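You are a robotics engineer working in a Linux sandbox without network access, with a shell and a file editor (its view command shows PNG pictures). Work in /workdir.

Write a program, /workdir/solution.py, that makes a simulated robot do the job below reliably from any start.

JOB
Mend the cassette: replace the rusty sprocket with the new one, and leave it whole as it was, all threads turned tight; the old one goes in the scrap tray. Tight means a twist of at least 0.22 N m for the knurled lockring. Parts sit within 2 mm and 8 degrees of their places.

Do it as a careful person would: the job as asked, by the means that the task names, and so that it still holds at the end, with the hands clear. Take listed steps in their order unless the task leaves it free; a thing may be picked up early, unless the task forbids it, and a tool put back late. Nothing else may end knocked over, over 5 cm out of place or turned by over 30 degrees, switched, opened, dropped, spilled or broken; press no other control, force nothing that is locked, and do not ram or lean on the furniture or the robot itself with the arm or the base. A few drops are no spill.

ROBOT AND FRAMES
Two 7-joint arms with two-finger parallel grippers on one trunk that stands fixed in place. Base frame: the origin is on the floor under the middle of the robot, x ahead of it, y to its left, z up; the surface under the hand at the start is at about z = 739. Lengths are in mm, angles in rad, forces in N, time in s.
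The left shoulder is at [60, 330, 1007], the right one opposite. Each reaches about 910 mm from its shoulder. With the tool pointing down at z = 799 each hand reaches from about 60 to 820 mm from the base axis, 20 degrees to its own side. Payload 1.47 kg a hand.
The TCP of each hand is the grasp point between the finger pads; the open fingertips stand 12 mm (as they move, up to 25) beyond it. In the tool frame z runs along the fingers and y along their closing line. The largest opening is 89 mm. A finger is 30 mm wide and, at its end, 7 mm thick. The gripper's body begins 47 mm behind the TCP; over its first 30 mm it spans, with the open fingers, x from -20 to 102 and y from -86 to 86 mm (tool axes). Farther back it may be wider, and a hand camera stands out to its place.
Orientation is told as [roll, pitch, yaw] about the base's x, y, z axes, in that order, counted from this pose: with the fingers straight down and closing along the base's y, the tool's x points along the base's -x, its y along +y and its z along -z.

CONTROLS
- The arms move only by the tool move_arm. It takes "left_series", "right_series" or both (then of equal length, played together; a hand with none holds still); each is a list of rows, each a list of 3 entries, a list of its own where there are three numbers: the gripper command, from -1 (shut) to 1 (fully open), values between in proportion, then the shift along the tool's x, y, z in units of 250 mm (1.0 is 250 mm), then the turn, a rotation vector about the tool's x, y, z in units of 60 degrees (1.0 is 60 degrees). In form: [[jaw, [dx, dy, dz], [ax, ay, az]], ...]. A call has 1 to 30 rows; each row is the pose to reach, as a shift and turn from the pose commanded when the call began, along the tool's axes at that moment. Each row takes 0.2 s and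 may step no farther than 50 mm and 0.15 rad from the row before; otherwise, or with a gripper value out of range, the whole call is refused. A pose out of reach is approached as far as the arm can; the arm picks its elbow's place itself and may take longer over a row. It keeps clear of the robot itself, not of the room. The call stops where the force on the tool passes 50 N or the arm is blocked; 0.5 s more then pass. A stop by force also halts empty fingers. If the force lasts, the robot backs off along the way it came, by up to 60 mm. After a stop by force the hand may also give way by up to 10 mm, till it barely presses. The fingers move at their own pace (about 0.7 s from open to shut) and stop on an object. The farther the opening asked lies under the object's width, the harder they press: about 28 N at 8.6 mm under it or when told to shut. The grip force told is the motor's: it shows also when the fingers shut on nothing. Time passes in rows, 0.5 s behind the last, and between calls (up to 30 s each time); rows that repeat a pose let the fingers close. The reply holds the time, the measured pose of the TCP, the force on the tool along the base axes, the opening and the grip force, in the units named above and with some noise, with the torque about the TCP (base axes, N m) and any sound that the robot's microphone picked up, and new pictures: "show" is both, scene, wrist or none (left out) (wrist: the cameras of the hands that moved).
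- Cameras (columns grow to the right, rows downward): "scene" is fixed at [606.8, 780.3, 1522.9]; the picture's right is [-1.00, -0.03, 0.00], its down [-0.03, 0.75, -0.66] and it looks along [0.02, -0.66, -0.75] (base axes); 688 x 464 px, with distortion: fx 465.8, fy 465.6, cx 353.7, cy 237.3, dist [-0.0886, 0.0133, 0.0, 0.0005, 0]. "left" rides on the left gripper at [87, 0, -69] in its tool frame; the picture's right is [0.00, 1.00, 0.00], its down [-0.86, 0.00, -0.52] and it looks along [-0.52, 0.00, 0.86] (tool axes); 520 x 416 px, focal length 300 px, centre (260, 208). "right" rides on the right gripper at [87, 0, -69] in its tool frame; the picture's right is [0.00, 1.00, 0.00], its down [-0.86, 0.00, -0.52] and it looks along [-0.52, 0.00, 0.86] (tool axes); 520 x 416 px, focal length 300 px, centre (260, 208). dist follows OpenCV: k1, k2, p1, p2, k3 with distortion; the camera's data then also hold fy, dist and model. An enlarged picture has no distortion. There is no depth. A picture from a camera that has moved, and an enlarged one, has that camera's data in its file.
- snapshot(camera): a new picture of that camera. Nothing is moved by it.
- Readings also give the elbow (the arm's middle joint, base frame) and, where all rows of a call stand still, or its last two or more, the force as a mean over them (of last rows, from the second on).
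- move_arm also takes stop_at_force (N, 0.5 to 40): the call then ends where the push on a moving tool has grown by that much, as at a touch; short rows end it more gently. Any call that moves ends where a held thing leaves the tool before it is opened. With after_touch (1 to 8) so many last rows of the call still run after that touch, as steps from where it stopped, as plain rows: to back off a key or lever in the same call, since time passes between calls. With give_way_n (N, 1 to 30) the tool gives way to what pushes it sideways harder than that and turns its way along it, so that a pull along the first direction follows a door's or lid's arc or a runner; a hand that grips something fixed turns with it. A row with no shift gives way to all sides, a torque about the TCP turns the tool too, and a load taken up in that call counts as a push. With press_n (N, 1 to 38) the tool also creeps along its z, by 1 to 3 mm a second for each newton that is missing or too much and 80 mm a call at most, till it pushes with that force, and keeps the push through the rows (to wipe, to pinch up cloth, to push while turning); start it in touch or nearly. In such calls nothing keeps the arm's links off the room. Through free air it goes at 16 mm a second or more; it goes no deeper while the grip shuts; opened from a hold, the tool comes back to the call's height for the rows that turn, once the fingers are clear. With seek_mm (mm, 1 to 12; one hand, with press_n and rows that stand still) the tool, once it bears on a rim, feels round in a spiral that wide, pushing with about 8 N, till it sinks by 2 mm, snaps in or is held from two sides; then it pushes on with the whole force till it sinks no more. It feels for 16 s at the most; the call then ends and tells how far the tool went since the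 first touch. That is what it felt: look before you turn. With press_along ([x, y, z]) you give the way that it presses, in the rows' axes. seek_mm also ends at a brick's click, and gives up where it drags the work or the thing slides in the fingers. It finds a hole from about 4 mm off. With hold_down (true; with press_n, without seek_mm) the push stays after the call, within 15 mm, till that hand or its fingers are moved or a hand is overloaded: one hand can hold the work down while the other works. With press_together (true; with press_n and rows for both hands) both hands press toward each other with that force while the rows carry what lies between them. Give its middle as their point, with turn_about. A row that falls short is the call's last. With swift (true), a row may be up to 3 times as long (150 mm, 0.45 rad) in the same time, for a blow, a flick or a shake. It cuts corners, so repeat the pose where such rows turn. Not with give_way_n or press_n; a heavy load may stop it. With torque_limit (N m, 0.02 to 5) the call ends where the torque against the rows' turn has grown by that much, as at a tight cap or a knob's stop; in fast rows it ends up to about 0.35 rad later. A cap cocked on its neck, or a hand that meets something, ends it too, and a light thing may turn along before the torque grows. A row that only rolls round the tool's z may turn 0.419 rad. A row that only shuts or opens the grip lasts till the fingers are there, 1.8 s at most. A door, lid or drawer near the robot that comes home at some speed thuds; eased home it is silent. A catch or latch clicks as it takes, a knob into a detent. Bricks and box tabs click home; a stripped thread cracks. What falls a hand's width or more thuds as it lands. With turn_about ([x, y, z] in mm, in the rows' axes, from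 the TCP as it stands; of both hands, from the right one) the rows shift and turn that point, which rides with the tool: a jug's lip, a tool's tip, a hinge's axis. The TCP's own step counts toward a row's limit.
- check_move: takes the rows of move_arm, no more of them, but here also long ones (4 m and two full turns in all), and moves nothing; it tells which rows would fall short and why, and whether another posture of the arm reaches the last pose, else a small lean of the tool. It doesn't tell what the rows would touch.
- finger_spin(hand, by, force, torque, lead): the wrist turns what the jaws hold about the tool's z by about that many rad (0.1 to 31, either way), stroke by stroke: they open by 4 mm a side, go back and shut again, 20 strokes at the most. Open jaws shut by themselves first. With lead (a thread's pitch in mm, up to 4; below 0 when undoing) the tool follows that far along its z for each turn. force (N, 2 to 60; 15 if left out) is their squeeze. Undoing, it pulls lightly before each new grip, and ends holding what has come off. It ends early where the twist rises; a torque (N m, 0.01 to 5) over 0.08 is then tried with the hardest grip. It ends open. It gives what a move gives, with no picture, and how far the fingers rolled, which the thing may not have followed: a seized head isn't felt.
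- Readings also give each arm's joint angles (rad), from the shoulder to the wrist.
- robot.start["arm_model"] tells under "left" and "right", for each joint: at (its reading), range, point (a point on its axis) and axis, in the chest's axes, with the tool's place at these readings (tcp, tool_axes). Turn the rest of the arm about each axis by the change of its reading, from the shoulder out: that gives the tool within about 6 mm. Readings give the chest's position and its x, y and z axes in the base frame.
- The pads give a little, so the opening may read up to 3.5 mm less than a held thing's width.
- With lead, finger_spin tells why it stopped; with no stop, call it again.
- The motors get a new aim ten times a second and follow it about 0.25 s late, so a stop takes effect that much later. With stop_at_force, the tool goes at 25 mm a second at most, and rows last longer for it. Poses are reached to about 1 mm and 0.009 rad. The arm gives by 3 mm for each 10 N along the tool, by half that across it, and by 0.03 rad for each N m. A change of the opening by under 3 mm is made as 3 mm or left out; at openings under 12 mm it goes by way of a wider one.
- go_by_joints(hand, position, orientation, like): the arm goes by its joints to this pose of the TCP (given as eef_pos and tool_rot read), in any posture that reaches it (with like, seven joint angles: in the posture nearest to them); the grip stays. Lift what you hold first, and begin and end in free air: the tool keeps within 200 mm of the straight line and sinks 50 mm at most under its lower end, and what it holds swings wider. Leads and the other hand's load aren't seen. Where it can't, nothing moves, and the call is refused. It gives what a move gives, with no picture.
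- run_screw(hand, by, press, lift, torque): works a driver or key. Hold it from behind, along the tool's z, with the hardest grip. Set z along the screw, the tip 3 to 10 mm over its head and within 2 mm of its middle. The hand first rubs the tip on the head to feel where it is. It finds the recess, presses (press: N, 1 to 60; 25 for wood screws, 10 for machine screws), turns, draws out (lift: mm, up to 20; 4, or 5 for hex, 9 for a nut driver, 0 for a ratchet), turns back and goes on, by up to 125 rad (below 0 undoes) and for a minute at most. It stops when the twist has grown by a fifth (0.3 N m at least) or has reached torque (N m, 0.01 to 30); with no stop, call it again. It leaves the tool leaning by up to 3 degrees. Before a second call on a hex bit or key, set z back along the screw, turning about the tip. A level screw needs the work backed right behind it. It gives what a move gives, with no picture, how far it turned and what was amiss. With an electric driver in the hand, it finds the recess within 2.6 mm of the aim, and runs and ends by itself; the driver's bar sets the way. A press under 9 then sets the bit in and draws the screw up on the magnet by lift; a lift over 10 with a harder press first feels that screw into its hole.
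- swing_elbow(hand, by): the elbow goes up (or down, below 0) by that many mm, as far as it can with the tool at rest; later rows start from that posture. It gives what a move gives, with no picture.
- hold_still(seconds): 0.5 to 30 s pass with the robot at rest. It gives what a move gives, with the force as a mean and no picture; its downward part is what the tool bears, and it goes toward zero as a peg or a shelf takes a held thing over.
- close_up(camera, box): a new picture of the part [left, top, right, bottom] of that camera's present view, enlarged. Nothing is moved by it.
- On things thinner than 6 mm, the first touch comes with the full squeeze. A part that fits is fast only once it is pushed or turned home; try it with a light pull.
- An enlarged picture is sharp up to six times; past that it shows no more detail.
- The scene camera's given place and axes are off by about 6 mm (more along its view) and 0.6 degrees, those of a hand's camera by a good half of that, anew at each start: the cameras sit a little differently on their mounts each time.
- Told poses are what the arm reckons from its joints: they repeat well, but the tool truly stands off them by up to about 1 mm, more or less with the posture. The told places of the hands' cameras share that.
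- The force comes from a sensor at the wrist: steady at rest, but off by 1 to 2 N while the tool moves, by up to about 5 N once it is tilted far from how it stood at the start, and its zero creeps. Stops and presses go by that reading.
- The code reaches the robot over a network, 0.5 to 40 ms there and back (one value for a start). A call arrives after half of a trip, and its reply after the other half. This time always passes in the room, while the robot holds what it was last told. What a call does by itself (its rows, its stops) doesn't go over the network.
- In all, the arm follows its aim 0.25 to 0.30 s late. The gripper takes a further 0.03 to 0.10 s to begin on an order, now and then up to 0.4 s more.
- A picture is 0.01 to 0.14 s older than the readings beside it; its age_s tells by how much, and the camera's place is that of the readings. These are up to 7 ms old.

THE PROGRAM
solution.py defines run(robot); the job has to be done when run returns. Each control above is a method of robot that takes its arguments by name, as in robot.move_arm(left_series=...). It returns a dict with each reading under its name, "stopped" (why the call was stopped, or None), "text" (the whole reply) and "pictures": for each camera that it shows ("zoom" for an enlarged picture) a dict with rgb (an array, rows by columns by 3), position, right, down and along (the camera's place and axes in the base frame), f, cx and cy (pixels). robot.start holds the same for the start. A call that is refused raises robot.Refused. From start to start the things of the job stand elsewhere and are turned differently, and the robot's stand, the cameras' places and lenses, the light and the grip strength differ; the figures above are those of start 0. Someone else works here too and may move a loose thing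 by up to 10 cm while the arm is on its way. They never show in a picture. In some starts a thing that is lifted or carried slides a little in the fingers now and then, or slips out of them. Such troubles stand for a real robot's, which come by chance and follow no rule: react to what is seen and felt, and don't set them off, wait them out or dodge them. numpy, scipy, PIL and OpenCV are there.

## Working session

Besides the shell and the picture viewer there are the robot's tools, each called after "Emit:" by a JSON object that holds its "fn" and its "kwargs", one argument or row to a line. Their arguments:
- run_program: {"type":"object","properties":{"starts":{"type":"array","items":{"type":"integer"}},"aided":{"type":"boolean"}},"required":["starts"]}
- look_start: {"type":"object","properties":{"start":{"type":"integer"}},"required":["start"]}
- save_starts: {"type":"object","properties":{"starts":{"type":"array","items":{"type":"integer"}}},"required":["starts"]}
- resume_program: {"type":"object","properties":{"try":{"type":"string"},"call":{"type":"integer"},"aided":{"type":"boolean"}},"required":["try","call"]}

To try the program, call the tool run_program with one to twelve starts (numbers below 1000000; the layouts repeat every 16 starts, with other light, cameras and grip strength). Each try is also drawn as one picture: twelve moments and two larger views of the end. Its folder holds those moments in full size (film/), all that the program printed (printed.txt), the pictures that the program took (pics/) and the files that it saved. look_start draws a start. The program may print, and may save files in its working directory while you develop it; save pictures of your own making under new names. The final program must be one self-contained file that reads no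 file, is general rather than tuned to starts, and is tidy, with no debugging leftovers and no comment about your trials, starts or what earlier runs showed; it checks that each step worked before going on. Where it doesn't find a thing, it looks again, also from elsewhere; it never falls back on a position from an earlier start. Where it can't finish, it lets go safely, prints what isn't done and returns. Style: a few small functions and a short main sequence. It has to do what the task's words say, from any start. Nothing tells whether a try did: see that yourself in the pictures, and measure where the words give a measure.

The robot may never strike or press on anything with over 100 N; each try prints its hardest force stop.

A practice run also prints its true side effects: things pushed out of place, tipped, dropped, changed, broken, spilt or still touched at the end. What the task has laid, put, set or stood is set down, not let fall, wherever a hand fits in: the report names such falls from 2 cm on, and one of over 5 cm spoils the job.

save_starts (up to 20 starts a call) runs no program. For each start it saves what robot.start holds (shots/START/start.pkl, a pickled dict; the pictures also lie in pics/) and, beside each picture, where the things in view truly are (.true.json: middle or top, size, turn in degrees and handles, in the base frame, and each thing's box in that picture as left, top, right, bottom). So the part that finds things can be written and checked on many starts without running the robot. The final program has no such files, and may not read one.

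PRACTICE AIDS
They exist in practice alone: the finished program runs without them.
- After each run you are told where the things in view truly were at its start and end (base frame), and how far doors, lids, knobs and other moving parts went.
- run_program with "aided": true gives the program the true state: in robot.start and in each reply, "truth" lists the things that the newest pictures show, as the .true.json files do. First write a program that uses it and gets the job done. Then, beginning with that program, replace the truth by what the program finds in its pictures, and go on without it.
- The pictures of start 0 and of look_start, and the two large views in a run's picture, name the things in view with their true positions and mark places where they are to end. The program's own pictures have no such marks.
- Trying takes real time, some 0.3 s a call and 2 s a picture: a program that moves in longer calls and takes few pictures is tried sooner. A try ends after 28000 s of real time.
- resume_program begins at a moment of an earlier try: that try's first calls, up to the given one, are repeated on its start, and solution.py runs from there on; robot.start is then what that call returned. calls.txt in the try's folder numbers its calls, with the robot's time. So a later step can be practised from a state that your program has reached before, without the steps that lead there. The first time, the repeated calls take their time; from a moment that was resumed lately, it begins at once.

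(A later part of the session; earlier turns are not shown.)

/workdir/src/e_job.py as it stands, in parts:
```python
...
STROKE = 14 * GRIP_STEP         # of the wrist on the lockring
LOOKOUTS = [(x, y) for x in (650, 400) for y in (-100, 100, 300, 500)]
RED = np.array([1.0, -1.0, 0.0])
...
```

```bash
cd /workdir && cat src/f_hand.py src/z_dbg.py build.py lg
```

```text
# ---------------------------------------------------------------- handling

def check_grip(arm, part):
    if abs(arm.width - part.width * arm.scale) > 2.5:
        raise Trouble(f"the {part.name} is not squarely in the fingers")


def grip_pose(arm, part, yaw):
    """The tool's pose with the pads round the part's edge."""
    reach = 5 if part.place == "peg" else part.reach
    return part.pose @ downward((tip_length(part.width * arm.scale) - reach * arm.scale) * UP, yaw - part.pose.yaw)


def grasp(bench, part, attempt):
    arm = bench.arm
    grip = grip_pose(arm, part, bench.grip_yaw(part, attempt))
    width = part.width * arm.scale
    if part.place == "astray" and part.teeth and not part.pose.tilt:
        # Only the corners of the pads get down to a sprocket that lies flat.
        grip = downward(part.pose.p, grip.yaw, 0.15) @ level((14, 0, -tip_length(width)))
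    arm.opening = width + 6
    clearance = part.thickness + max(part.reach, 0) + (6 if part.place == "peg" else 3)
    if part.place == "astray":
        bench.travel(within_reach(grip.moved(max(arm.aim.p[2] - grip.p[2], 20) * UP)))
        if not arm.move(grip.moved(clearance * UP), step=4, stop_at_force=4):
            raise Trouble(f"something is in the way to the {part.name}")
    arm.settle(grip.moved(clearance * UP))
    if part.shape is spacer or part.place == "astray" and part.teeth:
        arm.touch_down(clearance + 4)
        arm.lift(-0.5, rest=1)
    elif not arm.touch_down(clearance, step=2):
        arm.settle(grip, 0.7, 0.5)
    log('depth', (arm.pose.p - grip.p))  #dbg
    if arm.pose.p[2] > grip.p[2] + 3:
        raise Trouble(f"the fingers do not get round the {part.name}")
    arm.set_opening(0)
    check_grip(arm, part)
    bench.held = arm.pose.inverse() @ part.pose
    log('grasped', part.name, float(arm.width) / arm.scale, bench.held.p, arm.force)  #dbg


def measure_held(bench, part):
    """Measures how the part lies between the fingers now."""
    arm, shape = bench.arm, part.shape()
    check_grip(arm, part)
    guess = arm.pose @ bench.held
    view = arm.view(guess.p + part.thickness * UP, 0.5 * part.width + 6)
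    for rises, tilts, span in (((0,), (0,), 5.6), (range(-3, 13, 3), (-0.3, -0.15, 0, 0.15, 0.3), 11.2)):
        _, pose = best(view.search(shape, guess.moved(rise * UP, tilt * arm.pose.R[:, 1]), 18, part.turns(span))
                       for rise in rises for tilt in tilts)
        for _ in range(2):
            pose = view.refine(shape, pose, rise=3, tilt=0.1)
        new = arm.pose.inverse() @ pose  #dbg
        log('held', part.name, view.score(shape, pose), new.p, new.p - bench.held.p, Rotation.from_matrix(new.R @ bench.held.R.T).as_rotvec() / DEG)  #dbg
        if view.score(shape, pose) > 0.4:
            bench.held = arm.pose.inverse() @ pose
            return
    raise Trouble(f"the {part.name} does not show clearly in the fingers")


def tool_for(bench, part, target):
    """The tool's pose that puts the held part at the target; a ring may lie there any way round."""
    tool = target @ bench.held.inverse()
    return tool if part.teeth else target @ level((0, 0, 0), WORK_YAW - tool.yaw) @ bench.held.inverse()


def release(bench, part, place):
    arm = bench.arm
    pose = arm.pose @ bench.held
    part.pose, part.place, bench.held = level(pose.p, pose.yaw), place, None
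    log('released', part.name, part.pose.p, part.pose.p[2] - bench.height(0))  #dbg
    arm.set_opening(arm.width + 9)


def lever_off_peg(bench):
    """Tips the held sprocket over its peg's shoulder; a straight pull would lift the light board with it."""
    arm = bench.arm
    upright, unloaded = arm.aim, arm.force[2]
    for side, press in ((1, 6), (-1, 6), (1, 10), (-1, 10)):
        shoulder = level(bench.held.p + (0, 19 * side, 0))
        arm.move(arm.aim, rest=4, press_n=press)
        arm.move(arm.aim @ shoulder.moved(0, (11 * DEG * side, 0, 0)) @ shoulder.inverse(), swing=0.02, press_n=press)
        arm.lift(8 + press, step=3, rest=3)
        log('levered', arm.force[2] - unloaded, arm.pose.p - upright.p)  #dbg
        arm.aim = arm.pose
        if arm.force[2] > unloaded - 1.2:
            return
        arm.move(upright, step=2, swing=0.04)
    raise Trouble("the new sprocket is stuck on its peg")


def regrip_lockring(bench, yaw, rise):
    """Lets go of the lockring, turns the wrist to this yaw and grips again, this far above the seat."""
    arm, ring = bench.arm, bench.lockring
    arm.set_opening(ring.width * arm.scale + 8)
    arm.spin(yaw - arm.aim.yaw % (2 * np.pi))
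    ring.pose = bench.on_axis(LOCKRING_SEAT + np.clip(rise, 0, 3))
    arm.settle(grip_pose(arm, ring, yaw), 0.5, 0.8)
    arm.set_opening(0)
    check_grip(arm, ring)
    bench.held = arm.pose.inverse() @ ring.pose


def unscrew(bench):
    arm = bench.arm
    for count in range(10):
        regrip_lockring(bench, 10 * DEG, count * 0.85)
        arm.spin(STROKE, swing=0.3 if count else 0.15)
        seated = arm.pose.p[2]
        if arm.lift(9, step=1.5, stop_at_force=4) and arm.pose.p[2] > seated + 6:
            log('unscrewed', count)  #dbg
            return
    raise Trouble("the lockring does not come off")


def fetch(bench, part, attempt):
    """Takes the part from wherever it is and lifts it free."""
    arm = bench.arm
    arm.opening = 89
    if part.place == "hub":
        bench.sight_stand(WORK_YAW)
        part.pose = bench.on_axis(bench.seat(part))
    else:
        bench.find(part)
    grasp(bench, part, attempt)
    on_hub = bench.off_axis(part.pose.p) < 4
    if part.place == "peg":
        lever_off_peg(bench)
    elif part is bench.lockring and on_hub:
        unscrew(bench)
    if on_hub and not arm.lift(bench.height(NOSE_TOP) + 5 - (arm.pose @ bench.held).p[2], step=3, stop_at_force=10):
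        raise Trouble(f"the {part.name} is stuck on the hub")
    if part in bench.stack:
        bench.stack.remove(part)
    part.place = "astray"


def set_down(bench, part, spot, place):
    arm = bench.arm
    bench.travel(downward(spot + 68 * UP, WORK_YAW))
    measure_held(bench, part)
    arm.settle(level(spot + 4 * UP, (arm.pose @ bench.held).yaw) @ bench.held.inverse(), 1.0)
    arm.touch_down(30)
    check_grip(arm, part)
    release(bench, part, place)


def park(bench, part):
    """Sets a ring on the mat, or a sprocket on its ring."""
    if part.support:
        bench.find(part.support)
        spot = part.support.pose.p + part.support.thickness * bench.arm.scale * UP
    else:
        spot = bench.spot
    set_down(bench, part, spot, "parked")


def scrap(bench, part):
    """Sets the part down in the tray, with the hand leaning outward as far as the distance needs."""
    arm = bench.arm
    for _ in range(3):
        floor = bench.tray.p
        tools = (downward(floor, bearing(SHOULDER - floor), lean) @ level(-bench.held.p)
                 for lean in np.arange(0, 60, 3) * DEG)
        tool = next((tool for tool in tools if reachable(tool.moved(90 * UP))), None)
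        if not tool:
            raise Trouble("the scrap tray is out of reach")
        bench.travel(tool.moved(65 * UP))
        view = arm.view()
        near_half = floor + 35 * heading(bearing(floor - SHOULDER) + np.linspace(-1.3, 1.3, 9))
        redness = sample(view.image, view.project(near_half)[None])[0] @ RED
        log('tray', redness, tool.tilt / DEG)  #dbg
        if redness.min() > 0.3 and not arm.touch_down(48 - 30 * np.sin(tool.tilt), step=3) and arm.touch_down(30):
            check_grip(arm, part)
            return release(bench, part, "tray")
        bench.find_tray()
    raise Trouble("the way into the scrap tray is not free")


def slide_on(bench, part):
    """Lowers the held part over the hub, working it about where it catches; tells whether it went on."""
    arm, seat = bench.arm, bench.height(bench.seat(part))
    bench.sight_stand(tool_for(bench, part, bench.stand).yaw)
    measure_held(bench, part)
    arm.settle(tool_for(bench, part, bench.on_axis(NOSE_TOP + 2.5)), 0.3, 1.0)
    engaged = seat + 4.2 if part is bench.lockring else max(seat + 0.9, bench.height(SPLINE_TOP - 3.5))
    arm.touch_down(bench.height(NOSE_TOP) + 7 - seat, force=4, step=1.2)
    for radius in (0.6, 1.1, 1.7):
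        log('gap', part.name, radius, (arm.pose @ bench.held).p - bench.on_axis(bench.seat(part)).p, wrap((arm.pose @ bench.held).yaw - bench.stand.yaw) / DEG)  #dbg
        if (arm.pose @ bench.held).p[2] < engaged - (0.6 if radius < 1 else 0):
            return True
        swell = radius * np.sin(np.linspace(0, np.pi, 16)) ** 0.5
        arm.follow([(size * heading(0.9 * row), 2.2 * DEG * size * np.sin(1.4 * row) * UP)
                    for row, size in enumerate(swell)] + [(0 * UP, 0 * UP)] * 3, press_n=5)
    return (arm.pose @ bench.held).p[2] < engaged


def press_home(bench, part, opening):
    """Presses on a mounted part with the fingertips, and tells by how much it stands proud of its seat."""
    arm, top = bench.arm, bench.seat(part) + part.thickness
    arm.lift(22, rest=1)
    arm.aim, arm.opening = arm.pose, opening * arm.scale
    arm.settle(downward(bench.on_axis(max(top, NOSE_TOP) + 3).p + tip_length(arm.opening) * UP, arm.aim.yaw), 0.7)
    for _ in range(3):
        proud = arm.feel_height(28, push=3) - bench.height(top)
        log('proud', part.name, proud)  #dbg
        if proud < 0.7:
            break
    arm.lift(25)
    return proud


def mount(bench, part):
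    if not any(slide_on(bench, part) for _ in range(3)):
        raise Trouble(f"the {part.name} does not go onto the hub")
    check_grip(bench.arm, part)
    if part is bench.lockring:
        tighten(bench)
    release(bench, part, "astray")
    if part.shape is not spacer and abs(press_home(bench, part, 40 if part.teeth else 26)) > 0.9:
        raise Trouble(f"the {part.name} is not home")
    part.place = "hub"
    bench.stack.append(part)


def tighten(bench):
    """Runs the held lockring down its thread, then twists it tight."""
    arm = bench.arm
    arm.lift(-1.5)
    arm.spin(10 * DEG - WORK_YAW, swing=0.15, torque_limit=0.15)
    for count in range(8):
        regrip_lockring(bench, 10 * DEG + STROKE, 2.5 - count * 0.85)
        arm.lift(-1)
        if not arm.spin(-STROKE, swing=0.2, torque_limit=0.12):
            break
    for yaw in (0, 8, 16):
        regrip_lockring(bench, 150 * DEG + wrap(arm.pose.yaw - 150 * DEG, GRIP_STEP) + yaw * DEG, 0)
        idle, twist = arm.torque[2], 0
        for _ in range(20):
            arm.move(arm.aim.moved(0, -(3 + 40 * max(0.25 - twist, 0)) * DEG * UP), swing=0.05, rest=2)
            twist = max(twist, arm.torque[2] - idle)
            if twist > 1.45 * TIGHT:
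                break
        log('tight', count, _, twist, idle)  #dbg
        if twist > 1.2 * TIGHT:
            return
    raise Trouble("the lockring does not come tight")


def let_go(bench, part):
    """Empties the hand safely after a mishap, and lifts it clear."""
    arm = bench.arm
    if bench.held:
        part.pose = arm.pose @ bench.held
        if arm.width > 10 and part.place == "astray":
            bench.travel(downward(bench.free_spot() + 68 * UP, WORK_YAW))
            arm.touch_down(60, step=2)
            release(bench, part, "astray")
    bench.held = None
    arm.set_opening(arm.width + 9)
    arm.lift(max(bench.height(100) + 45 - arm.pose.p[2], 0), rest=2)
    arm.aim = arm.pose


def transfer(bench, part, deliver):
    """Fetches a part and delivers it; starts over where it slips or will not go."""
    save_state(bench, part, deliver)  #dbg
    for attempt in range(7):
        try:
            if attempt:
                let_go(bench, part)
                save_state(bench, part, deliver)  #dbg
            if deliver is park and not part.support:
                bench.spot = bench.free_spot()
            if deliver is mount and part.teeth and part.place == "astray":
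                fetch(bench, part, attempt)
                park(bench, part)
            fetch(bench, part, attempt)
            return deliver(bench, part)
        except Trouble as trouble:
            print(f"Mishap with the {part.name}: {trouble}.")
            log('MISHAP', part.name, trouble)  #dbg
    let_go(bench, part)
    raise Trouble(f"could not {deliver.__name__} the {part.name}")


def run(robot):
    idle, bench = Arm(robot, "right"), Bench(Arm(robot, "left"))
    idle.move(Pose(np.array([300.0, -400, 1100]), idle.aim.R))
    try:
        bench.survey()
        above_rusty = bench.stack[1:]
        for part in reversed(above_rusty):
            transfer(bench, part, park)
        transfer(bench, bench.rusty, scrap)
        for part in [bench.new] + above_rusty:
            transfer(bench, part, mount)
        print("The cassette is mended and the rusty sprocket is in the scrap tray.")
    except (Trouble, robot.Refused) as trouble:
        print(f"Not finished: {trouble}.")
    bench.travel(bench.lookout(bench.stand.p - (100, 0, 0)))
    bench.arm.view()  #dbg
import pickle, time
np.set_printoptions(precision=2, suppress=True, linewidth=200)
LOG = open('log.txt', 'w'); COUNT = [0]
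def log(*a):
    print(*[round(float(x), 2) if isinstance(x, (float, np.floating)) else x for x in a], file=LOG, flush=True)
def note(a, options):
    r = a.reply
    ex = [l for l in r['text'].split('\n') if not l.startswith(('left_', 'right_', 'chest', 'time')) and 'mean' not in l and 'allow' not in l and l.strip()]
    log(f"      t={r['time']:.1f}", a.pose.p, f"yaw={a.pose.yaw/DEG:.1f} w={a.width}", a.force, f"Tz={a.torque[2]}", np.round(r[a.side+'_joint angles'],1)[[0,1,6]], options or '', ' | '.join(ex).replace('the force on the tool changed by as much as was asked','F').replace('(left hand)','').split('; the commanded')[0][:220])
def keep(a, picture):
    COUNT[0] += 1
    pickle.dump(dict(pic=picture, tool=(a.pose.p, a.pose.R), width=a.width, mount=(a.mount.p, a.mount.R), scale=a.scale), open(f'v{COUNT[0]:03d}.pkl', 'wb'))
    log('   picture', COUNT[0])
def save_state(bench, part, deliver):
    COUNT.append(0); a = bench.arm; P = lambda p: p and (p.p.tolist(), p.R.tolist())
    log('STATE', len(COUNT) - 1, part.name, deliver.__name__, 't=%.1f' % a.reply['time'])
    open(f'state{len(COUNT) - 1}.txt', 'w').write(repr(dict(time=a.reply['time'], mount=P(a.mount), scale=float(a.scale), stand=P(bench.stand), tray=P(bench.tray), opening=float(a.opening),
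        stack=[p.name for p in bench.stack], parts={p.name: (P(p.pose), p.place) for p in bench.parts}, part=part.name, deliver=deliver.__name__)))
def load_state(robot, s):
    b = Bench(Arm(robot, 'left')); P = lambda p: p and Pose(np.array(p[0]), np.array(p[1])); N = {p.name: p for p in b.parts}
    b.arm.mount, b.arm.scale, b.stand, b.tray, b.arm.opening = P(s['mount']), s['scale'], P(s['stand']), P(s['tray']), s['opening']
    above = b.stack[1:]; steps = [(p, park) for p in above[::-1]] + [(b.rusty, scrap)] + [(p, mount) for p in [b.new] + above]
    b.stack = [N[n] for n in s['stack']]
    for n, (p, place) in s['parts'].items(): N[n].pose, N[n].place = P(p), place
    return b, steps[[(p.name, d.__name__) for p, d in steps].index((s['part'], s['deliver'])):]
import sys,glob
src=''.join(open(f).read() for f in sorted(glob.glob('/workdir/src/[a-h]_*.py')))
if 'final' in sys.argv: src=''.join(l for l in src.splitlines(True) if not l.rstrip().endswith('#dbg'))
else: src+='\n\n'+open('/workdir/src/z_dbg.py').read()+''.join('\n'+open(f).read() for f in sys.argv[1:])
compile(src,'solution.py','exec'); open('/workdir/solution.py','w').write(src); print(len(src.splitlines()),'lines')
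#!/bin/bash
# lg run : summary lines
grep -v '^      t=\|picture\|settle' runs/$1/log.txt | cut -c1-${2:-150}
```

```bash
cd /workdir && sed -i 's|^LOOKOUTS = |TIGHT = 0.22                    # N m\nLOOKOUTS = |' src/e_job.py && python3 build.py && python3 -m pyflakes solution.py; nproc; free -g
```

```text
1005 lines
2
               total        used        free      shared  buff/cache   available
Mem:               3           0           3           0           0           3
Swap:              0           0           0
python3.13: No module named pyflakes
```

Emit:
{"fn": "run_program", "kwargs": {
  "starts": [0,1,3,4,5,12],
  "aided": true
}}

```text
start 0: the program ran to its end; ended at 731 s after 509 calls; force stops 1, the hardest at 57 N; side effects: none; picture: runs/024_start0/film.png
truly, at the start (base frame, mm): riveted sprocket cluster middle [734.0, 104.0, 805.0], turned -101.0 degrees; sixteen tooth sprocket middle [734.0, 104.0, 813.0], turned -101.0 degrees; new sprocket middle [759.0, 444.0, 756.0], turned -51.0 degrees; thirteen tooth sprocket middle [734.0, 104.0, 822.0], turned -101.0 degrees; twelve tooth sprocket middle [734.0, 104.0, 827.0], turned -101.0 degrees; knurled lockring middle [734.0, 104.0, 831.0], turned -54.0 degrees; rusty sprocket middle [734.0, 104.0, 817.0], turned -101.0 degrees; scrap top [658.0, -85.0, 743.0], turned -103.0 degrees; scrap tray middle [658.0, -85.0, 754.0], turned -103.0 degrees
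truly, at the end (base frame, mm): riveted sprocket cluster middle [734.0, 104.0, 805.0], turned -101.0 degrees; sixteen tooth sprocket middle [734.0, 104.0, 813.0], turned -101.0 degrees; new sprocket middle [734.0, 104.0, 817.0], turned -101.0 degrees; thirteen tooth sprocket middle [734.0, 104.0, 822.0], turned -101.0 degrees; twelve tooth sprocket middle [734.0, 104.0, 827.0], turned -102.0 degrees; knurled lockring middle [734.0, 104.0, 829.0], turned 75.0 degrees; rusty sprocket middle [659.0, -83.0, 744.0], turned -35.0 degrees; scrap top [658.0, -85.0, 743.0], turned -103.0 degrees; cassette stand middle [734.0, 104.0, 785.0], turned -101.0 degrees; scrap tray middle [658.0, -85.0, 754.0], turned -103.0 degrees; sprocket board middle [788.0, 343.0, 748.0], turned -101.0 degrees; cassette leaflet middle [959.0, 60.0, 871.0], turned -105.0 degrees
Mishap with the upper spacer: the upper spacer is not squarely in the fingers.
Mishap with the lower spacer: the part slipped out of the fingers.
Mishap with the lower spacer: the hand does not get to where it has to be.
The cassette is mended and the rusty sprocket is in the scrap tray.

start 1: the program ran to its end; ended at 643 s after 446 calls; force stops 0; side effects: none; picture: runs/024_start1/film.png
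truly, at the start (base frame, mm): riveted sprocket cluster middle [694.0, 75.0, 798.0], turned -99.0 degrees; sixteen tooth sprocket middle [694.0, 75.0, 806.0], turned -99.0 degrees; new sprocket middle [709.0, 406.0, 748.0], turned -49.0 degrees; thirteen tooth sprocket middle [694.0, 75.0, 816.0], turned -99.0 degrees; twelve tooth sprocket middle [694.0, 75.0, 821.0], turned -99.0 degrees; knurled lockring middle [694.0, 75.0, 824.0], turned 157.0 degrees; rusty sprocket middle [694.0, 75.0, 811.0], turned -99.0 degrees; scrap top [638.0, -166.0, 734.0], turned -123.0 degrees; scrap tray middle [638.0, -166.0, 744.0], turned -123.0 degrees; cassette stand middle [694.0, 75.0, 777.0], turned -99.0 degrees; sprocket board middle [737.0, 316.0, 740.0], turned -99.0 degrees
truly, at the end (base frame, mm): riveted sprocket cluster middle [694.0, 75.0, 798.0], turned -100.0 degrees; sixteen tooth sprocket middle [694.0, 75.0, 806.0], turned -100.0 degrees; new sprocket middle [694.0, 75.0, 811.0], turned -99.0 degrees; thirteen tooth sprocket middle [694.0, 75.0, 816.0], turned -99.0 degrees; twelve tooth sprocket middle [694.0, 75.0, 821.0], turned -100.0 degrees; knurled lockring middle [694.0, 75.0, 824.0], turned 165.0 degrees; rusty sprocket middle [640.0, -166.0, 735.0], turned -42.0 degrees; scrap top [638.0, -167.0, 734.0], turned -123.0 degrees; cassette stand middle [694.0, 75.0, 777.0], turned -99.0 degrees; sprocket board middle [737.0, 316.0, 740.0], turned -99.0 degrees; cassette leaflet middle [900.0, 26.0, 863.0], turned -100.0 degrees; scrap tray middle [638.0, -167.0, 744.0], turned -123.0 degrees
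Mishap with the rusty sprocket: the rusty sprocket is stuck on the hub.
The cassette is mended and the rusty sprocket is in the scrap tray.

start 3: the program ran to its end; ended at 1923 s after 1300 calls; force stops 0; side effects: none; picture: runs/024_start3/film.png
truly, at the start (base frame, mm): riveted sprocket cluster middle [687.0, 69.0, 803.0], turned -101.0 degrees; sixteen tooth sprocket middle [688.0, 69.0, 811.0], turned -101.0 degrees; new sprocket middle [716.0, 410.0, 753.0], turned -51.0 degrees; thirteen tooth sprocket middle [688.0, 69.0, 821.0], turned -101.0 degrees; twelve tooth sprocket middle [688.0, 69.0, 826.0], turned -101.0 degrees; knurled lockring middle [687.0, 69.0, 829.0], turned -101.0 degrees; rusty sprocket middle [688.0, 69.0, 816.0], turned -101.0 degrees; scrap top [670.0, -109.0, 738.0], turned -127.0 degrees; scrap tray middle [670.0, -109.0, 748.0], turned -127.0 degrees; red towel middle [799.0, 608.0, 750.0], its own corners [[825.0, 544.0, 735.0], [893.0, 607.0, 735.0], [716.0, 652.0, 735.0], [705.0, 491.0, 735.0]], 35% lying open
truly, at the end (base frame, mm): riveted sprocket cluster middle [687.0, 69.0, 803.0], turned -101.0 degrees; sixteen tooth sprocket middle [688.0, 69.0, 811.0], turned -101.0 degrees; new sprocket middle [688.0, 69.0, 816.0], turned -101.0 degrees; thirteen tooth sprocket middle [688.0, 69.0, 821.0], turned -101.0 degrees; twelve tooth sprocket middle [687.0, 70.0, 826.0], turned -101.0 degrees; knurled lockring middle [684.0, 79.0, 834.0], turned 61.0 degrees; rusty sprocket middle [670.0, -109.0, 739.0], turned -36.0 degrees; scrap top [670.0, -109.0, 738.0], turned -127.0 degrees; cassette stand middle [687.0, 69.0, 782.0], turned -101.0 degrees; sprocket board middle [740.0,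 309.0, 745.0], turned -101.0 degrees; scrap tray middle [670.0, -109.0, 748.0], turned -127.0 degrees; cassette leaflet middle [964.0, 21.0, 867.0], turned -108.0 degrees
Mishap with the lockring: the part slipped out of the fingers.
Mishap with the lockring: the hand does not get to where it has to be.
Mishap with the lockring: the lockring is nowhere to be seen.
Mishap with the lockring: the lockring is nowhere to be seen.
Mishap with the lockring: the lockring is nowhere to be seen.
Mishap with the lockring: the lockring is nowhere to be seen.
Mishap with the lockring: the lockring is nowhere to be seen.
Mishap with the lockring: the lockring is nowhere to be seen.
Not finished: could not mount the lockring.

start 4: the program ran to its end; ended at 618 s after 444 calls; force stops 0; side effects: none; picture: runs/024_start4/film.png
truly, at the start (base frame, mm): riveted sprocket cluster middle [635.0, 166.0, 798.0], turned -81.0 degrees; sixteen tooth sprocket middle [635.0, 166.0, 806.0], turned -81.0 degrees; new sprocket middle [537.0, 495.0, 749.0], turned -31.0 degrees; thirteen tooth sprocket middle [635.0, 166.0, 815.0], turned -81.0 degrees; twelve tooth sprocket middle [635.0, 166.0, 820.0], turned -81.0 degrees; knurled lockring middle [635.0, 166.0, 823.0], turned 91.0 degrees; rusty sprocket middle [635.0, 166.0, 810.0], turned -81.0 degrees; scrap top [628.0, -45.0, 736.0], turned -60.0 degrees; sprocket board middle [600.0, 409.0, 741.0], turned -81.0 degrees; scrap tray middle [628.0, -45.0, 748.0], turned -60.0 degrees; cassette stand middle [635.0, 166.0, 778.0], turned -81.0 degrees
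truly, at the end (base frame, mm): riveted sprocket cluster middle [634.0, 166.0, 798.0], turned -81.0 degrees; sixteen tooth sprocket middle [635.0, 166.0, 806.0], turned -80.0 degrees; new sprocket middle [635.0, 167.0, 810.0], turned -81.0 degrees; thirteen tooth sprocket middle [635.0, 166.0, 815.0], turned -80.0 degrees; twelve tooth sprocket middle [635.0, 166.0, 820.0], turned -82.0 degrees; knurled lockring middle [635.0, 166.0, 822.0], turned -128.0 degrees; rusty sprocket middle [628.0, -44.0, 737.0], turned -33.0 degrees; scrap top [628.0, -45.0, 736.0], turned -60.0 degrees; cassette stand middle [635.0, 166.0, 778.0], turned -81.0 degrees; sprocket board middle [599.0, 409.0, 741.0], turned -81.0 degrees; cassette leaflet middle [864.0, 253.0, 865.0], turned -87.0 degrees; scrap tray middle [628.0, -45.0, 748.0], turned -60.0 degrees
Mishap with the lower spacer: the part slipped out of the fingers.
Mishap with the upper spacer: the part slipped out of the fingers.
The cassette is mended and the rusty sprocket is in the scrap tray.

start 5: the program ran to its end; ended at 572 s after 415 calls; force stops 0; side effects: none; picture: runs/024_start5/film.png
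truly, at the start (base frame, mm): riveted sprocket cluster middle [681.0, 86.0, 811.0], turned -82.0 degrees; sixteen tooth sprocket middle [681.0, 86.0, 820.0], turned -82.0 degrees; new sprocket middle [594.0, 415.0, 761.0], turned -32.0 degrees; thirteen tooth sprocket middle [681.0, 86.0, 829.0], turned -82.0 degrees; spacer ring middle [681.0, 86.0, 832.0], turned -82.0 degrees; twelve tooth sprocket middle [681.0, 86.0, 834.0], turned -82.0 degrees; knurled lockring middle [681.0, 86.0, 838.0], turned -114.0 degrees; rusty sprocket middle [681.0, 86.0, 824.0], turned -82.0 degrees; scrap top [749.0, -67.0, 746.0], turned -79.0 degrees; sprocket board middle [652.0, 329.0, 753.0], turned -82.0 degrees; cassette stand middle [681.0, 86.0, 790.0], turned -82.0 degrees
truly, at the end (base frame, mm): riveted sprocket cluster middle [681.0, 86.0, 811.0], turned -82.0 degrees; sixteen tooth sprocket middle [681.0, 86.0, 820.0], turned -82.0 degrees; new sprocket middle [681.0, 86.0, 825.0], turned -82.0 degrees; thirteen tooth sprocket middle [681.0, 86.0, 829.0], turned -82.0 degrees; spacer ring middle [681.0, 86.0, 832.0], turned -90.0 degrees; twelve tooth sprocket middle [681.0, 86.0, 834.0], turned -83.0 degrees; knurled lockring middle [681.0, 86.0, 837.0], turned -167.0 degrees; rusty sprocket middle [749.0, -67.0, 747.0], turned -30.0 degrees; scrap top [749.0, -67.0, 746.0], turned -79.0 degrees; cassette stand middle [681.0, 86.0, 790.0], turned -82.0 degrees; sprocket board middle [652.0, 329.0, 753.0], turned -82.0 degrees; scrap tray middle [749.0, -67.0, 757.0], turned -79.0 degrees; cassette leaflet middle [956.0, 160.0, 875.0], turned -78.0 degrees
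The cassette is mended and the rusty sprocket is in the scrap tray.

start 12: the program ran to its end; ended at 595 s after 417 calls; force stops 0; side effects: none; picture: runs/024_start12/film.png
truly, at the start (base frame, mm): riveted sprocket cluster middle [689.0, 109.0, 796.0], turned -84.0 degrees; sixteen tooth sprocket middle [689.0, 109.0, 804.0], turned -84.0 degrees; new sprocket middle [610.0, 440.0, 750.0], turned -34.0 degrees; thirteen tooth sprocket middle [689.0, 109.0, 813.0], turned -84.0 degrees; twelve tooth sprocket middle [689.0, 109.0, 818.0], turned -84.0 degrees; knurled lockring middle [689.0, 109.0, 820.0], turned -84.0 degrees; rusty sprocket middle [689.0, 109.0, 808.0], turned -84.0 degrees; scrap top [678.0, -76.0, 736.0], turned -76.0 degrees; sprocket board middle [667.0, 353.0, 742.0], turned -84.0 degrees; cassette stand middle [689.0, 109.0, 776.0], turned -84.0 degrees; scrap tray middle [678.0, -76.0, 747.0], turned -76.0 degrees
truly, at the end (base frame, mm): riveted sprocket cluster middle [689.0, 109.0, 796.0], turned -84.0 degrees; sixteen tooth sprocket middle [689.0, 109.0, 804.0], turned -84.0 degrees; new sprocket middle [689.0, 109.0, 808.0], turned -84.0 degrees; thirteen tooth sprocket middle [689.0, 109.0, 813.0], turned -84.0 degrees; twelve tooth sprocket middle [689.0, 109.0, 818.0], turned -85.0 degrees; knurled lockring middle [689.0, 109.0, 820.0], turned -155.0 degrees; rusty sprocket middle [679.0, -76.0, 737.0], turned -34.0 degrees; scrap top [678.0, -76.0, 736.0], turned -76.0 degrees; cassette stand middle [689.0, 109.0, 776.0], turned -84.0 degrees; sprocket board middle [667.0, 353.0, 742.0], turned -84.0 degrees; scrap tray middle [678.0, -76.0, 747.0], turned -76.0 degrees; cassette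 leaflet middle [938.0, 108.0, 864.0], turned -90.0 degrees
The cassette is mended and the rusty sprocket is in the scrap tray.
```

```bash
cd /workdir && ./lg 024_start5 170
```

```text
find_stand 0.62 [0.39 0.44 0.57] [682.82  84.77 738.23] -82.2
spot 8.0 0.0 99.97
   felt 742.79 [-0.1  0.2  2.6]
stand 0.52 0.57 [681.77  84.67 740.06] -82.17
stand 0.55 0.57 [681.47  86.83 740.04] -82.2
stand 0.56 0.59 [679.62  85.65 740.06] -82.18
stand 0.51 0.55 [682.03  86.01 740.03] -82.22
calibrated [-1.08 -0.34  0.03  1.13  0.9   0.29  0.15  0.01 -0.  ] 0.32 98.82
   felt 835.16 [ 0.2 -0.2  2.4]
calibrated [-0.    0.   -0.    1.13  1.03 -0.43  0.15  0.01 -0.  ] 0.32 99.11
scan 0.24 [682.86  84.21 744.79]
scan 0.24 [682.44  84.7  744.79]
scan 0.21 [681.99  83.74 744.79]
scan 0.24 [691.34  90.48 744.79]
scan 0.23 [622.96 232.03 758.79]
scan 0.19 [633.61  82.08 744.79]
scan 0.21 [653.9   79.67 744.79]
scan 0.2 [654.04  80.38 744.79]
scan 0.15 [ 643.69 -228.23  758.79]
scan 0.48 [594.18 415.56 758.79]
sight new sprocket 0.61 [593.88 414.56 760.03] [-0.3  -1.    1.25] -6.48 0.34
   mark [0.01 1.27] 13
rectangle 0.85 None
rectangle 0.85 None
rectangle 0.98 [747.84 -67.26 770.79]
STATE 1 lockring park t=92.3
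spot 8.0 0.0 99.58
stand 0.52 0.54 [680.98  85.63 742.8 ] -82.22
depth [ 0.12 -0.03  0.16]
grasped lockring 39.65 [-0.09  0.01 28.91] [0.2 0.  0.1]
unscrewed 2
held lockring 0.54 [ 0.68  0.3  27.52] [ 0.98  0.46 -1.21] [0.04 0.05 0.02]
released lockring [519.95  64.2  743.17] 0.39
STATE 2 12 tooth sprocket park t=164.0
stand 0.56 0.56 [680.93  85.67 742.79] -82.22
depth [-0.03 -0.57  0.43]
grasped 12 tooth sprocket 51.16 [-0.8  -0.02 21.02] [-0.1 -0.1 -0.2]
sight lockring 0.69 [520.45  64.68 743.02] [ 0.5   0.48 -0.15] -2.2 0.38
held 12 tooth sprocket 0.8 [-1.01  0.19 21.07] [-0.21  0.21  0.05] [-0.08 -0.29 -0.17]
released 12 tooth sprocket [520.36  64.74 752.42] 9.63
STATE 3 upper spacer park t=188.7
spot 44.0 -84.0 63.12
stand 0.62 0.61 [680.92  86.   742.79] -82.2
depth [-0.32  0.3  -0.71]
grasped upper spacer 40.66 [ 0.4   0.03 24.12] [-0.2  0.   2.7]
held upper spacer 0.91 [ 0.14 -0.03 24.31] [-0.26 -0.06  0.2 ] [ 0.02 -0.49  0.  ]
released upper spacer [556.98 -20.13 742.69] -0.1
STATE 4 13 tooth sprocket park t=212.6
stand 0.57 0.57 [681.2   85.72 742.79] -82.24
depth [ 0.2   0.18 -0.13]
grasped 13 tooth sprocket 55.39 [ 0.05  0.13 19.6 ] [ 0.1 -0.1  0.2]
sight upper spacer 0.98 [556.96 -20.14 742.42] [-0.02 -0.01 -0.27] -90.0 0.21
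held 13 tooth sprocket 0.78 [-0.48  0.22 19.72] [-0.53  0.08  0.12] [-0.12 -0.31  0.28]
released 13 tooth sprocket [557.18 -19.68 745.58] 2.79
STATE 5 lower spacer park t=232.9
spot 8.0 94.0 62.73
stand 0.61 0.6 [681.05  85.83 742.79] -82.22
depth [ 0.15 -0.23 -0.53]
grasped lower spacer 40.66 [-0.49  0.01 24.09] [-0.3  0.   2.5]
held lower spacer 0.92 [-0.3   0.02 24.42] [0.19 0.02 0.33] [-0.08 -0.6   0.01]
released lower spacer [520.55 157.48 742.58] -0.21
STATE 6 rusty sprocket scrap t=261.3
stand 0.58 0.58 [680.94  85.76 742.79] -82.22
depth [-0.44  0.54  0.29]
grasped rusty sprocket 59.33 [ 0.59 -0.02 19.38] [ 0.3 -0.2  0.2]
tray [0.87 0.87 0.87 0.85 0.83 0.82 0.83 0.89 0.91] 18.0
released rusty sprocket [748.08 -66.48 755.59] 12.8
STATE 7 new sprocket mount t=289.8
sight new sprocket 0.74 [593.78 414.49 760.32] [-0.09 -0.07  0.29] -32.15 0.24
   mark [0.01 1.27] 0
depth [ 0.02  0.01 -0.13]
grasped new sprocket 59.33 [-0.01  0.03 16.08] [-0.3 -0.1  0.3]
levered 0.0 [-4.74 -0.5  13.67]
stand 0.52 0.53 [681.    85.53 742.79] -82.17
held new sprocket 0.76 [ 0.28 -0.18 16.02] [ 0.29 -0.21 -0.06] [-0.1  -0.28 -0.03]
gap new sprocket 0.6 [ 0.09 -0.    2.26] -0.03
released new sprocket [681.09  85.53 825.98] 83.2
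   felt 825.55 [-1.   0.4  4.6]
proud new sprocket 0.14
STATE 8 lower spacer mount t=336.2
sight lower spacer 0.98 [520.42 157.99 742.41] [-0.13  0.5  -0.17] -89.91 0.29
depth [-0.22 -0.59 -0.43]
grasped lower spacer 40.66 [-0.19  0.09 24.39] [-0.7 -0.7  2.9]
stand 0.52 0.54 [680.92  85.86 742.78] -82.22
held lower spacer 0.92 [-0.66 -0.04 24.01] [-0.48 -0.13 -0.38] [-0.1  -0.49  0.  ]
gap lower spacer 0.6 [ 0.37 -0.34  0.08] -7.35
released lower spacer [681.29  85.52 825.48] 82.69
STATE 9 13 tooth sprocket mount t=360.2
sight 13 tooth sprocket 0.81 [557.15 -19.98 745.5 ] [-0.04 -0.3  -0.08] -90.18 0.15
   mark [0.   1.21] 0
depth [ 0.45  0.48 -0.03]
grasped 13 tooth sprocket 55.39 [ 0.48  0.29 19.8 ] [-0.1  0.1  0.5]
stand 0.5 0.51 [681.03  85.88 742.79] -82.2
held 13 tooth sprocket 0.73 [ 1.11 -0.12 19.36] [ 0.63 -0.41 -0.44] [-0.13 -0.21  0.03]
gap 13 tooth sprocket 0.6 [0.   0.07 0.24] 0.07
released 13 tooth sprocket [681.03  85.95 828.84] 86.05
   felt 830.65 [-1.6  0.7  4.7]
proud 13 tooth sprocket 0.37
STATE 10 upper spacer mount t=396.1
sight upper spacer 0.98 [556.93 -20.03 742.48] [-0.02  0.11  0.06] -90.01 0.25
depth [ 0.07 -0.47 -0.3 ]
grasped upper spacer 40.66 [-0.62  0.14 24.32] [ 0.9 -0.1  2.8]
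stand 0.53 0.53 [681.06  85.83 742.78] -82.19
held upper spacer 0.9 [-0.82 -0.05 24.67] [-0.2  -0.19  0.35] [-0.08 -0.62 -0.  ]
gap upper spacer 0.6 [ 0.29 -0.08 -0.45] -7.87
released upper spacer [681.35  85.75 829.83] 87.04
STATE 11 12 tooth sprocket mount t=425.4
sight 12 tooth sprocket 0.8 [520.53  65.32 752.1 ] [ 0.17  0.58 -0.31] -90.19 0.18
   mark [0.01 1.26] 0
depth [-0.43 -0.02 -0.4 ]
grasped 12 tooth sprocket 51.16 [-0.04 -0.53 20.5 ] [-0.2  0.   0.4]
stand 0.52 0.53 [680.81  85.72 742.79] -82.18
held 12 tooth sprocket 0.74 [ 0.34  0.14 20.67] [0.37 0.67 0.17] [-0.2  -0.31  0.13]
gap 12 tooth sprocket 0.6 [ 0.08 -0.06 -0.34] 0.18
released 12 tooth sprocket [680.89  85.66 833.13] 90.34
   felt 835.18 [-0.8  0.5  4.3]
proud 12 tooth sprocket 0.02
STATE 12 lockring mount t=457.2
sight lockring 0.69 [520.43  64.72 743.44] [-0.02  0.03  0.41] -2.21 0.08
depth [-0.03  0.08 -0.09]
grasped lockring 40.66 [ 0.29  0.02 28.56] [0.1 0.  0.6]
stand 0.49 0.5 [680.83  85.68 742.78] -82.22
held lockring 0.53 [ 0.51  0.31 29.11] [0.22 0.29 0.54] [-0.01 -0.17  0.01]
gap lockring 0.6 [ 0.07 -0.74  3.01] 37.03
tight 3 3 0.38 -0.01
released lockring [680.73  85.73 832.49] 89.7
   felt 842.27 [-1.7  1.   4.4]
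proud lockring 0.07
```

View /workdir/runs/024_start5/film.png

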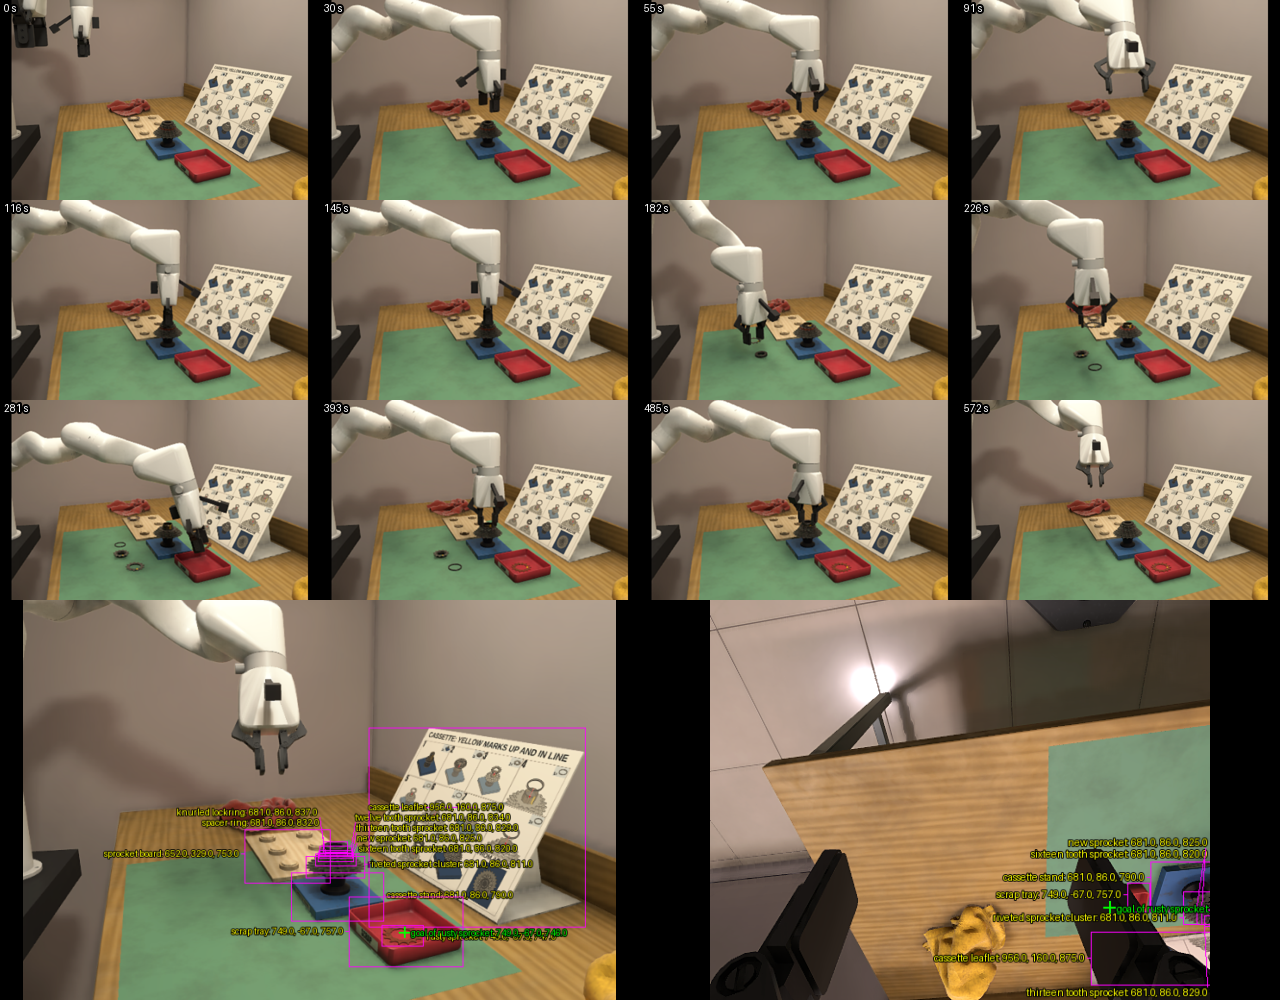

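```bash
cd /workdir && grep -n 'MISHAP\|STATE' runs/024_start0/log.txt; n=$(grep -n 'MISHAP' runs/024_start0/log.txt | head -1 | cut -d: -f1); sed -n "$((n-14)),$((n+32))p" runs/024_start0/log.txt | cut -c1-230
```

```text
116:STATE 1 lockring park t=127.9
168:STATE 2 12 tooth sprocket park t=202.2
194:STATE 3 upper spacer park t=224.2
219:MISHAP upper spacer the upper spacer is not squarely in the fingers
232:STATE 4 upper spacer park t=263.5
266:STATE 5 13 tooth sprocket park t=306.9
295:STATE 6 lower spacer park t=332.5
322:STATE 7 rusty sprocket scrap t=358.6
345:STATE 8 new sprocket mount t=385.4
391:STATE 9 lower spacer mount t=435.8
411:MISHAP lower spacer the part slipped out of the fingers
414:STATE 10 lower spacer mount t=456.0
441:MISHAP lower spacer the hand does not get to where it has to be
453:STATE 11 lower spacer mount t=492.6
485:STATE 12 13 tooth sprocket mount t=522.3
518:STATE 13 upper spacer mount t=552.3
551:STATE 14 12 tooth sprocket mount t=581.9
589:STATE 15 lockring mount t=613.4
      t=233.7 [734.6 104.9 852.8] yaw=79.0 w=44.5 [0.1 0.1 0. ] Tz=0.0 [ 0.2  1.1 -1.4]  
      t=236.4 [735.1 105.1 846.4] yaw=79.0 w=44.5 [0.1 0.4 0.6] Tz=0.0 [ 0.2  1.1 -1.4] {'stop_at_force': 3} stopped in row 11 : F
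      t=237.3 [735.2 105.1 846.3] yaw=79.0 w=44.5 [-0.2  0.5  1.8] Tz=0.0 [ 0.2  1.1 -1.4]  
depth [ 0.47  0.45 -0.59]
      t=238.5 [734.9 104.8 847.1] yaw=79.0 w=38.7 [-0.3  0.4  2.4] Tz=0.0 [ 0.2  1.1 -1.4]  
grasped upper spacer 40.64 [ 0.11  0.14 24.38] [-0.3  0.4  2.4]
      t=240.0 [734.7 104.9 858.3] yaw=79.0 w=38.7 [ 0.2  0.6 -0.2] Tz=-0.01 [ 0.2  1.1 -1.4] {'stop_at_force': 10} 
      t=240.9 [734.6 104.8 879.5] yaw=79.0 w=38.7 [-0.1  0.2  0.2] Tz=0.0 [ 0.2  1.1 -1.4]  
      t=242.5 [587.9 174.7 880.1] yaw=90.3 w=38.7 [0.3 0.3 0.1] Tz=0.0 [ 0.   0.4 -1.2]  
      t=243.8 [587.6 174.3 807.1] yaw=90.2 w=38.7 [ 0.3  0.3 -0.3] Tz=0.0 [ 0.   0.5 -1.2]  
   picture 29
held upper spacer 0.92 [ 0.07  0.03 24.81] [-0.05 -0.1   0.42] [-0.05 -0.43  0.  ]
      t=245.3 [587.4 174.1 767.4] yaw=90.2 w=38.7 [-0.1  0.3 -0.2] Tz=0.01 [ 0.   0.6 -1.1]  
      t=246.8 [588.9 173.7 767. ] yaw=90.1 w=17.3 [1.  0.6 3.8] Tz=-0.02 [ 0.   0.6 -1.1] {'stop_at_force': 3} stops so far: 1, the hardest at 57 N | stopped in row 6 : the force on the tool passed its limit at 57 N (the readings 
MISHAP upper spacer the upper spacer is not squarely in the fingers
      t=248.1 [587.8 174.3 876.7] yaw=90.1 w=0.0 [ 0.   0.4 -0.1] Tz=0.0 [-0.   0.4 -1.2]  stops so far: 1, the hardest at 57 N
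      t=249.3 [566.3 132.2 978.1] yaw=90.2 w=0.0 [-0.4  0.3 -0.4] Tz=0.01 [-0.2  0.2 -1.5]  stops so far: 1, the hardest at 57 N
      t=250.4 [566.4 132.2 977.9] yaw=90.2 w=0.0 [-0.1  0.  -0.2] Tz=0.0 [-0.2  0.2 -1.5]  stops so far: 1, the hardest at 57 N
   picture 30
spot -20.0 -86.0 62.33
      t=252.6 [546.8  -3.6 877. ] yaw=90.3 w=0.0 [-0.3  0.5 -0.2] Tz=0.0 [ 0.3  0.5 -0.8]  stops so far: 1, the hardest at 57 N
      t=254.8 [545.8  -4.6 804.4] yaw=90.3 w=0.0 [0.1 0.2 0. ] Tz=0.01 [ 0.3  0.6 -0.8]  stops so far: 1, the hardest at 57 N
      t=260.0 [545.2  -5.4 762.9] yaw=90.3 w=0.0 [-0.4  0.6  0.3] Tz=0.0 [ 0.3  0.7 -0.8] {'stop_at_force': 3} stops so far: 1, the hardest at 57 N | stopped in row 24 : F
released upper spacer [544.92  -5.44 738.1 ] -0.55
      t=261.0 [545.   -5.6 763.5] yaw=90.3 w=9.6 [-0.9 -0.5  2. ] Tz=0.0 [ 0.3  0.7 -0.8]  stops so far: 1, the hardest at 57 N
      t=262.0 [544.9  -5.1 763.5] yaw=90.2 w=18.9 [-1.  -0.9  2.5] Tz=0.0 [ 0.3  0.7 -0.8]  stops so far: 1, the hardest at 57 N
      t=263.5 [544.8  -5.2 878.1] yaw=90.3 w=18.9 [-0.2  0.4 -0.1] Tz=0.0 [ 0.3  0.5 -0.8]  stops so far: 1, the hardest at 57 N
STATE 4 upper spacer park t=263.5
      t=265.0 [567.  132.7 980.6] yaw=89.8 w=18.9 [ 0.   0.2 -0.3] Tz=0.01 [-0.2  0.2 -1.5]  stops so far: 1, the hardest at 57 N
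      t=266.2 [567.  132.3 980.7] yaw=89.8 w=18.9 [-0.1  0.1 -0.1] Tz=0.01 [-0.2  0.2 -1.5]  stops so far: 1, the hardest at 57 N
   picture 31
spot -20.0 -86.0 62.73
      t=267.7 [544.4  46.5 980.2] yaw=89.7 w=88.8 [-0.2  0.3 -0.1] Tz=0.01 [-0.1  0.2 -1.3]  stops so far: 1, the hardest at 57 N
      t=268.9 [544.4  46.4 980.3] yaw=89.7 w=88.8 [-0.2  0.5 -0.2] Tz=0.01 [-0.1  0.2 -1.3]  stops so far: 1, the hardest at 57 N
   picture 32
scan 0.98 [605.92 172.82 740.65]
      t=272.7 [575.7 109.3 929.6] yaw=-157.6 w=88.8 [0.1 0.5 0. ] Tz=0.0 [0.2 0.3 0.8]  stops so far: 1, the hardest at 57 N
      t=276.2 [607.2 172.8 878.8] yaw=-45.2 w=88.8 [ 0.1  0.1 -0.2] Tz=0.0 [0.4 0.4 2.6]  stops so far: 1, the hardest at 57 N
      t=277.4 [606.9 172.9 879.1] yaw=-45.3 w=88.8 [ 0.1  0.  -0.2] Tz=0.0 [0.4 0.4 2.6]  stops so far: 1, the hardest at 57 N
   picture 33
sight upper spacer 0.98 [608.7  173.21 738.77] [ 2.78  0.4  -1.88] -0.04 1.17
      t=278.7 [609.4 173.1 879.5] yaw=-45.3 w=44.8 [-0.1  0.1 -0.2] Tz=0.01 [0.4 0.4 2.6]  stops so far: 1, the hardest at 57 N
      t=284.8 [609.6 173.  769.3] yaw=-45.3 w=44.8 [-0.1  0.3 -0.1] Tz=0.01 [0.4 0.6 2.6] {'stop_at_force': 4} stops so far: 1, the hardest at 57 N
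      t=286.0 [609.8 173.  769.7] yaw=-45.3 w=44.8 [-0.2  0.3  0.1] Tz=0.0 [0.4 0.6 2.6]  stops so far: 1, the hardest at 57 N
      t=286.9 [608.5 172.8 768.6] yaw=-45.3 w=44.8 [-0.1  0.6 -0.1] Tz=0.01 [0.4 0.6 2.6]  stops so far: 1, the hardest at 57 N
      t=289.3 [608.9 172.8 762.4] yaw=-45.3 w=44.8 [0.  0.4 0.2] Tz=0.01 [0.4 0.6 2.6] {'stop_at_force': 3} stops so far: 1, the hardest at 57 N | stopped in row 9 : F
      t=290.3 [608.9 172.8 762.4] yaw=-45.3 w=44.8 [-0.1  0.5  0.1] Tz=0.01 [0.4 0.6 2.6]  stops so far: 1, the hardest at 57 N
```

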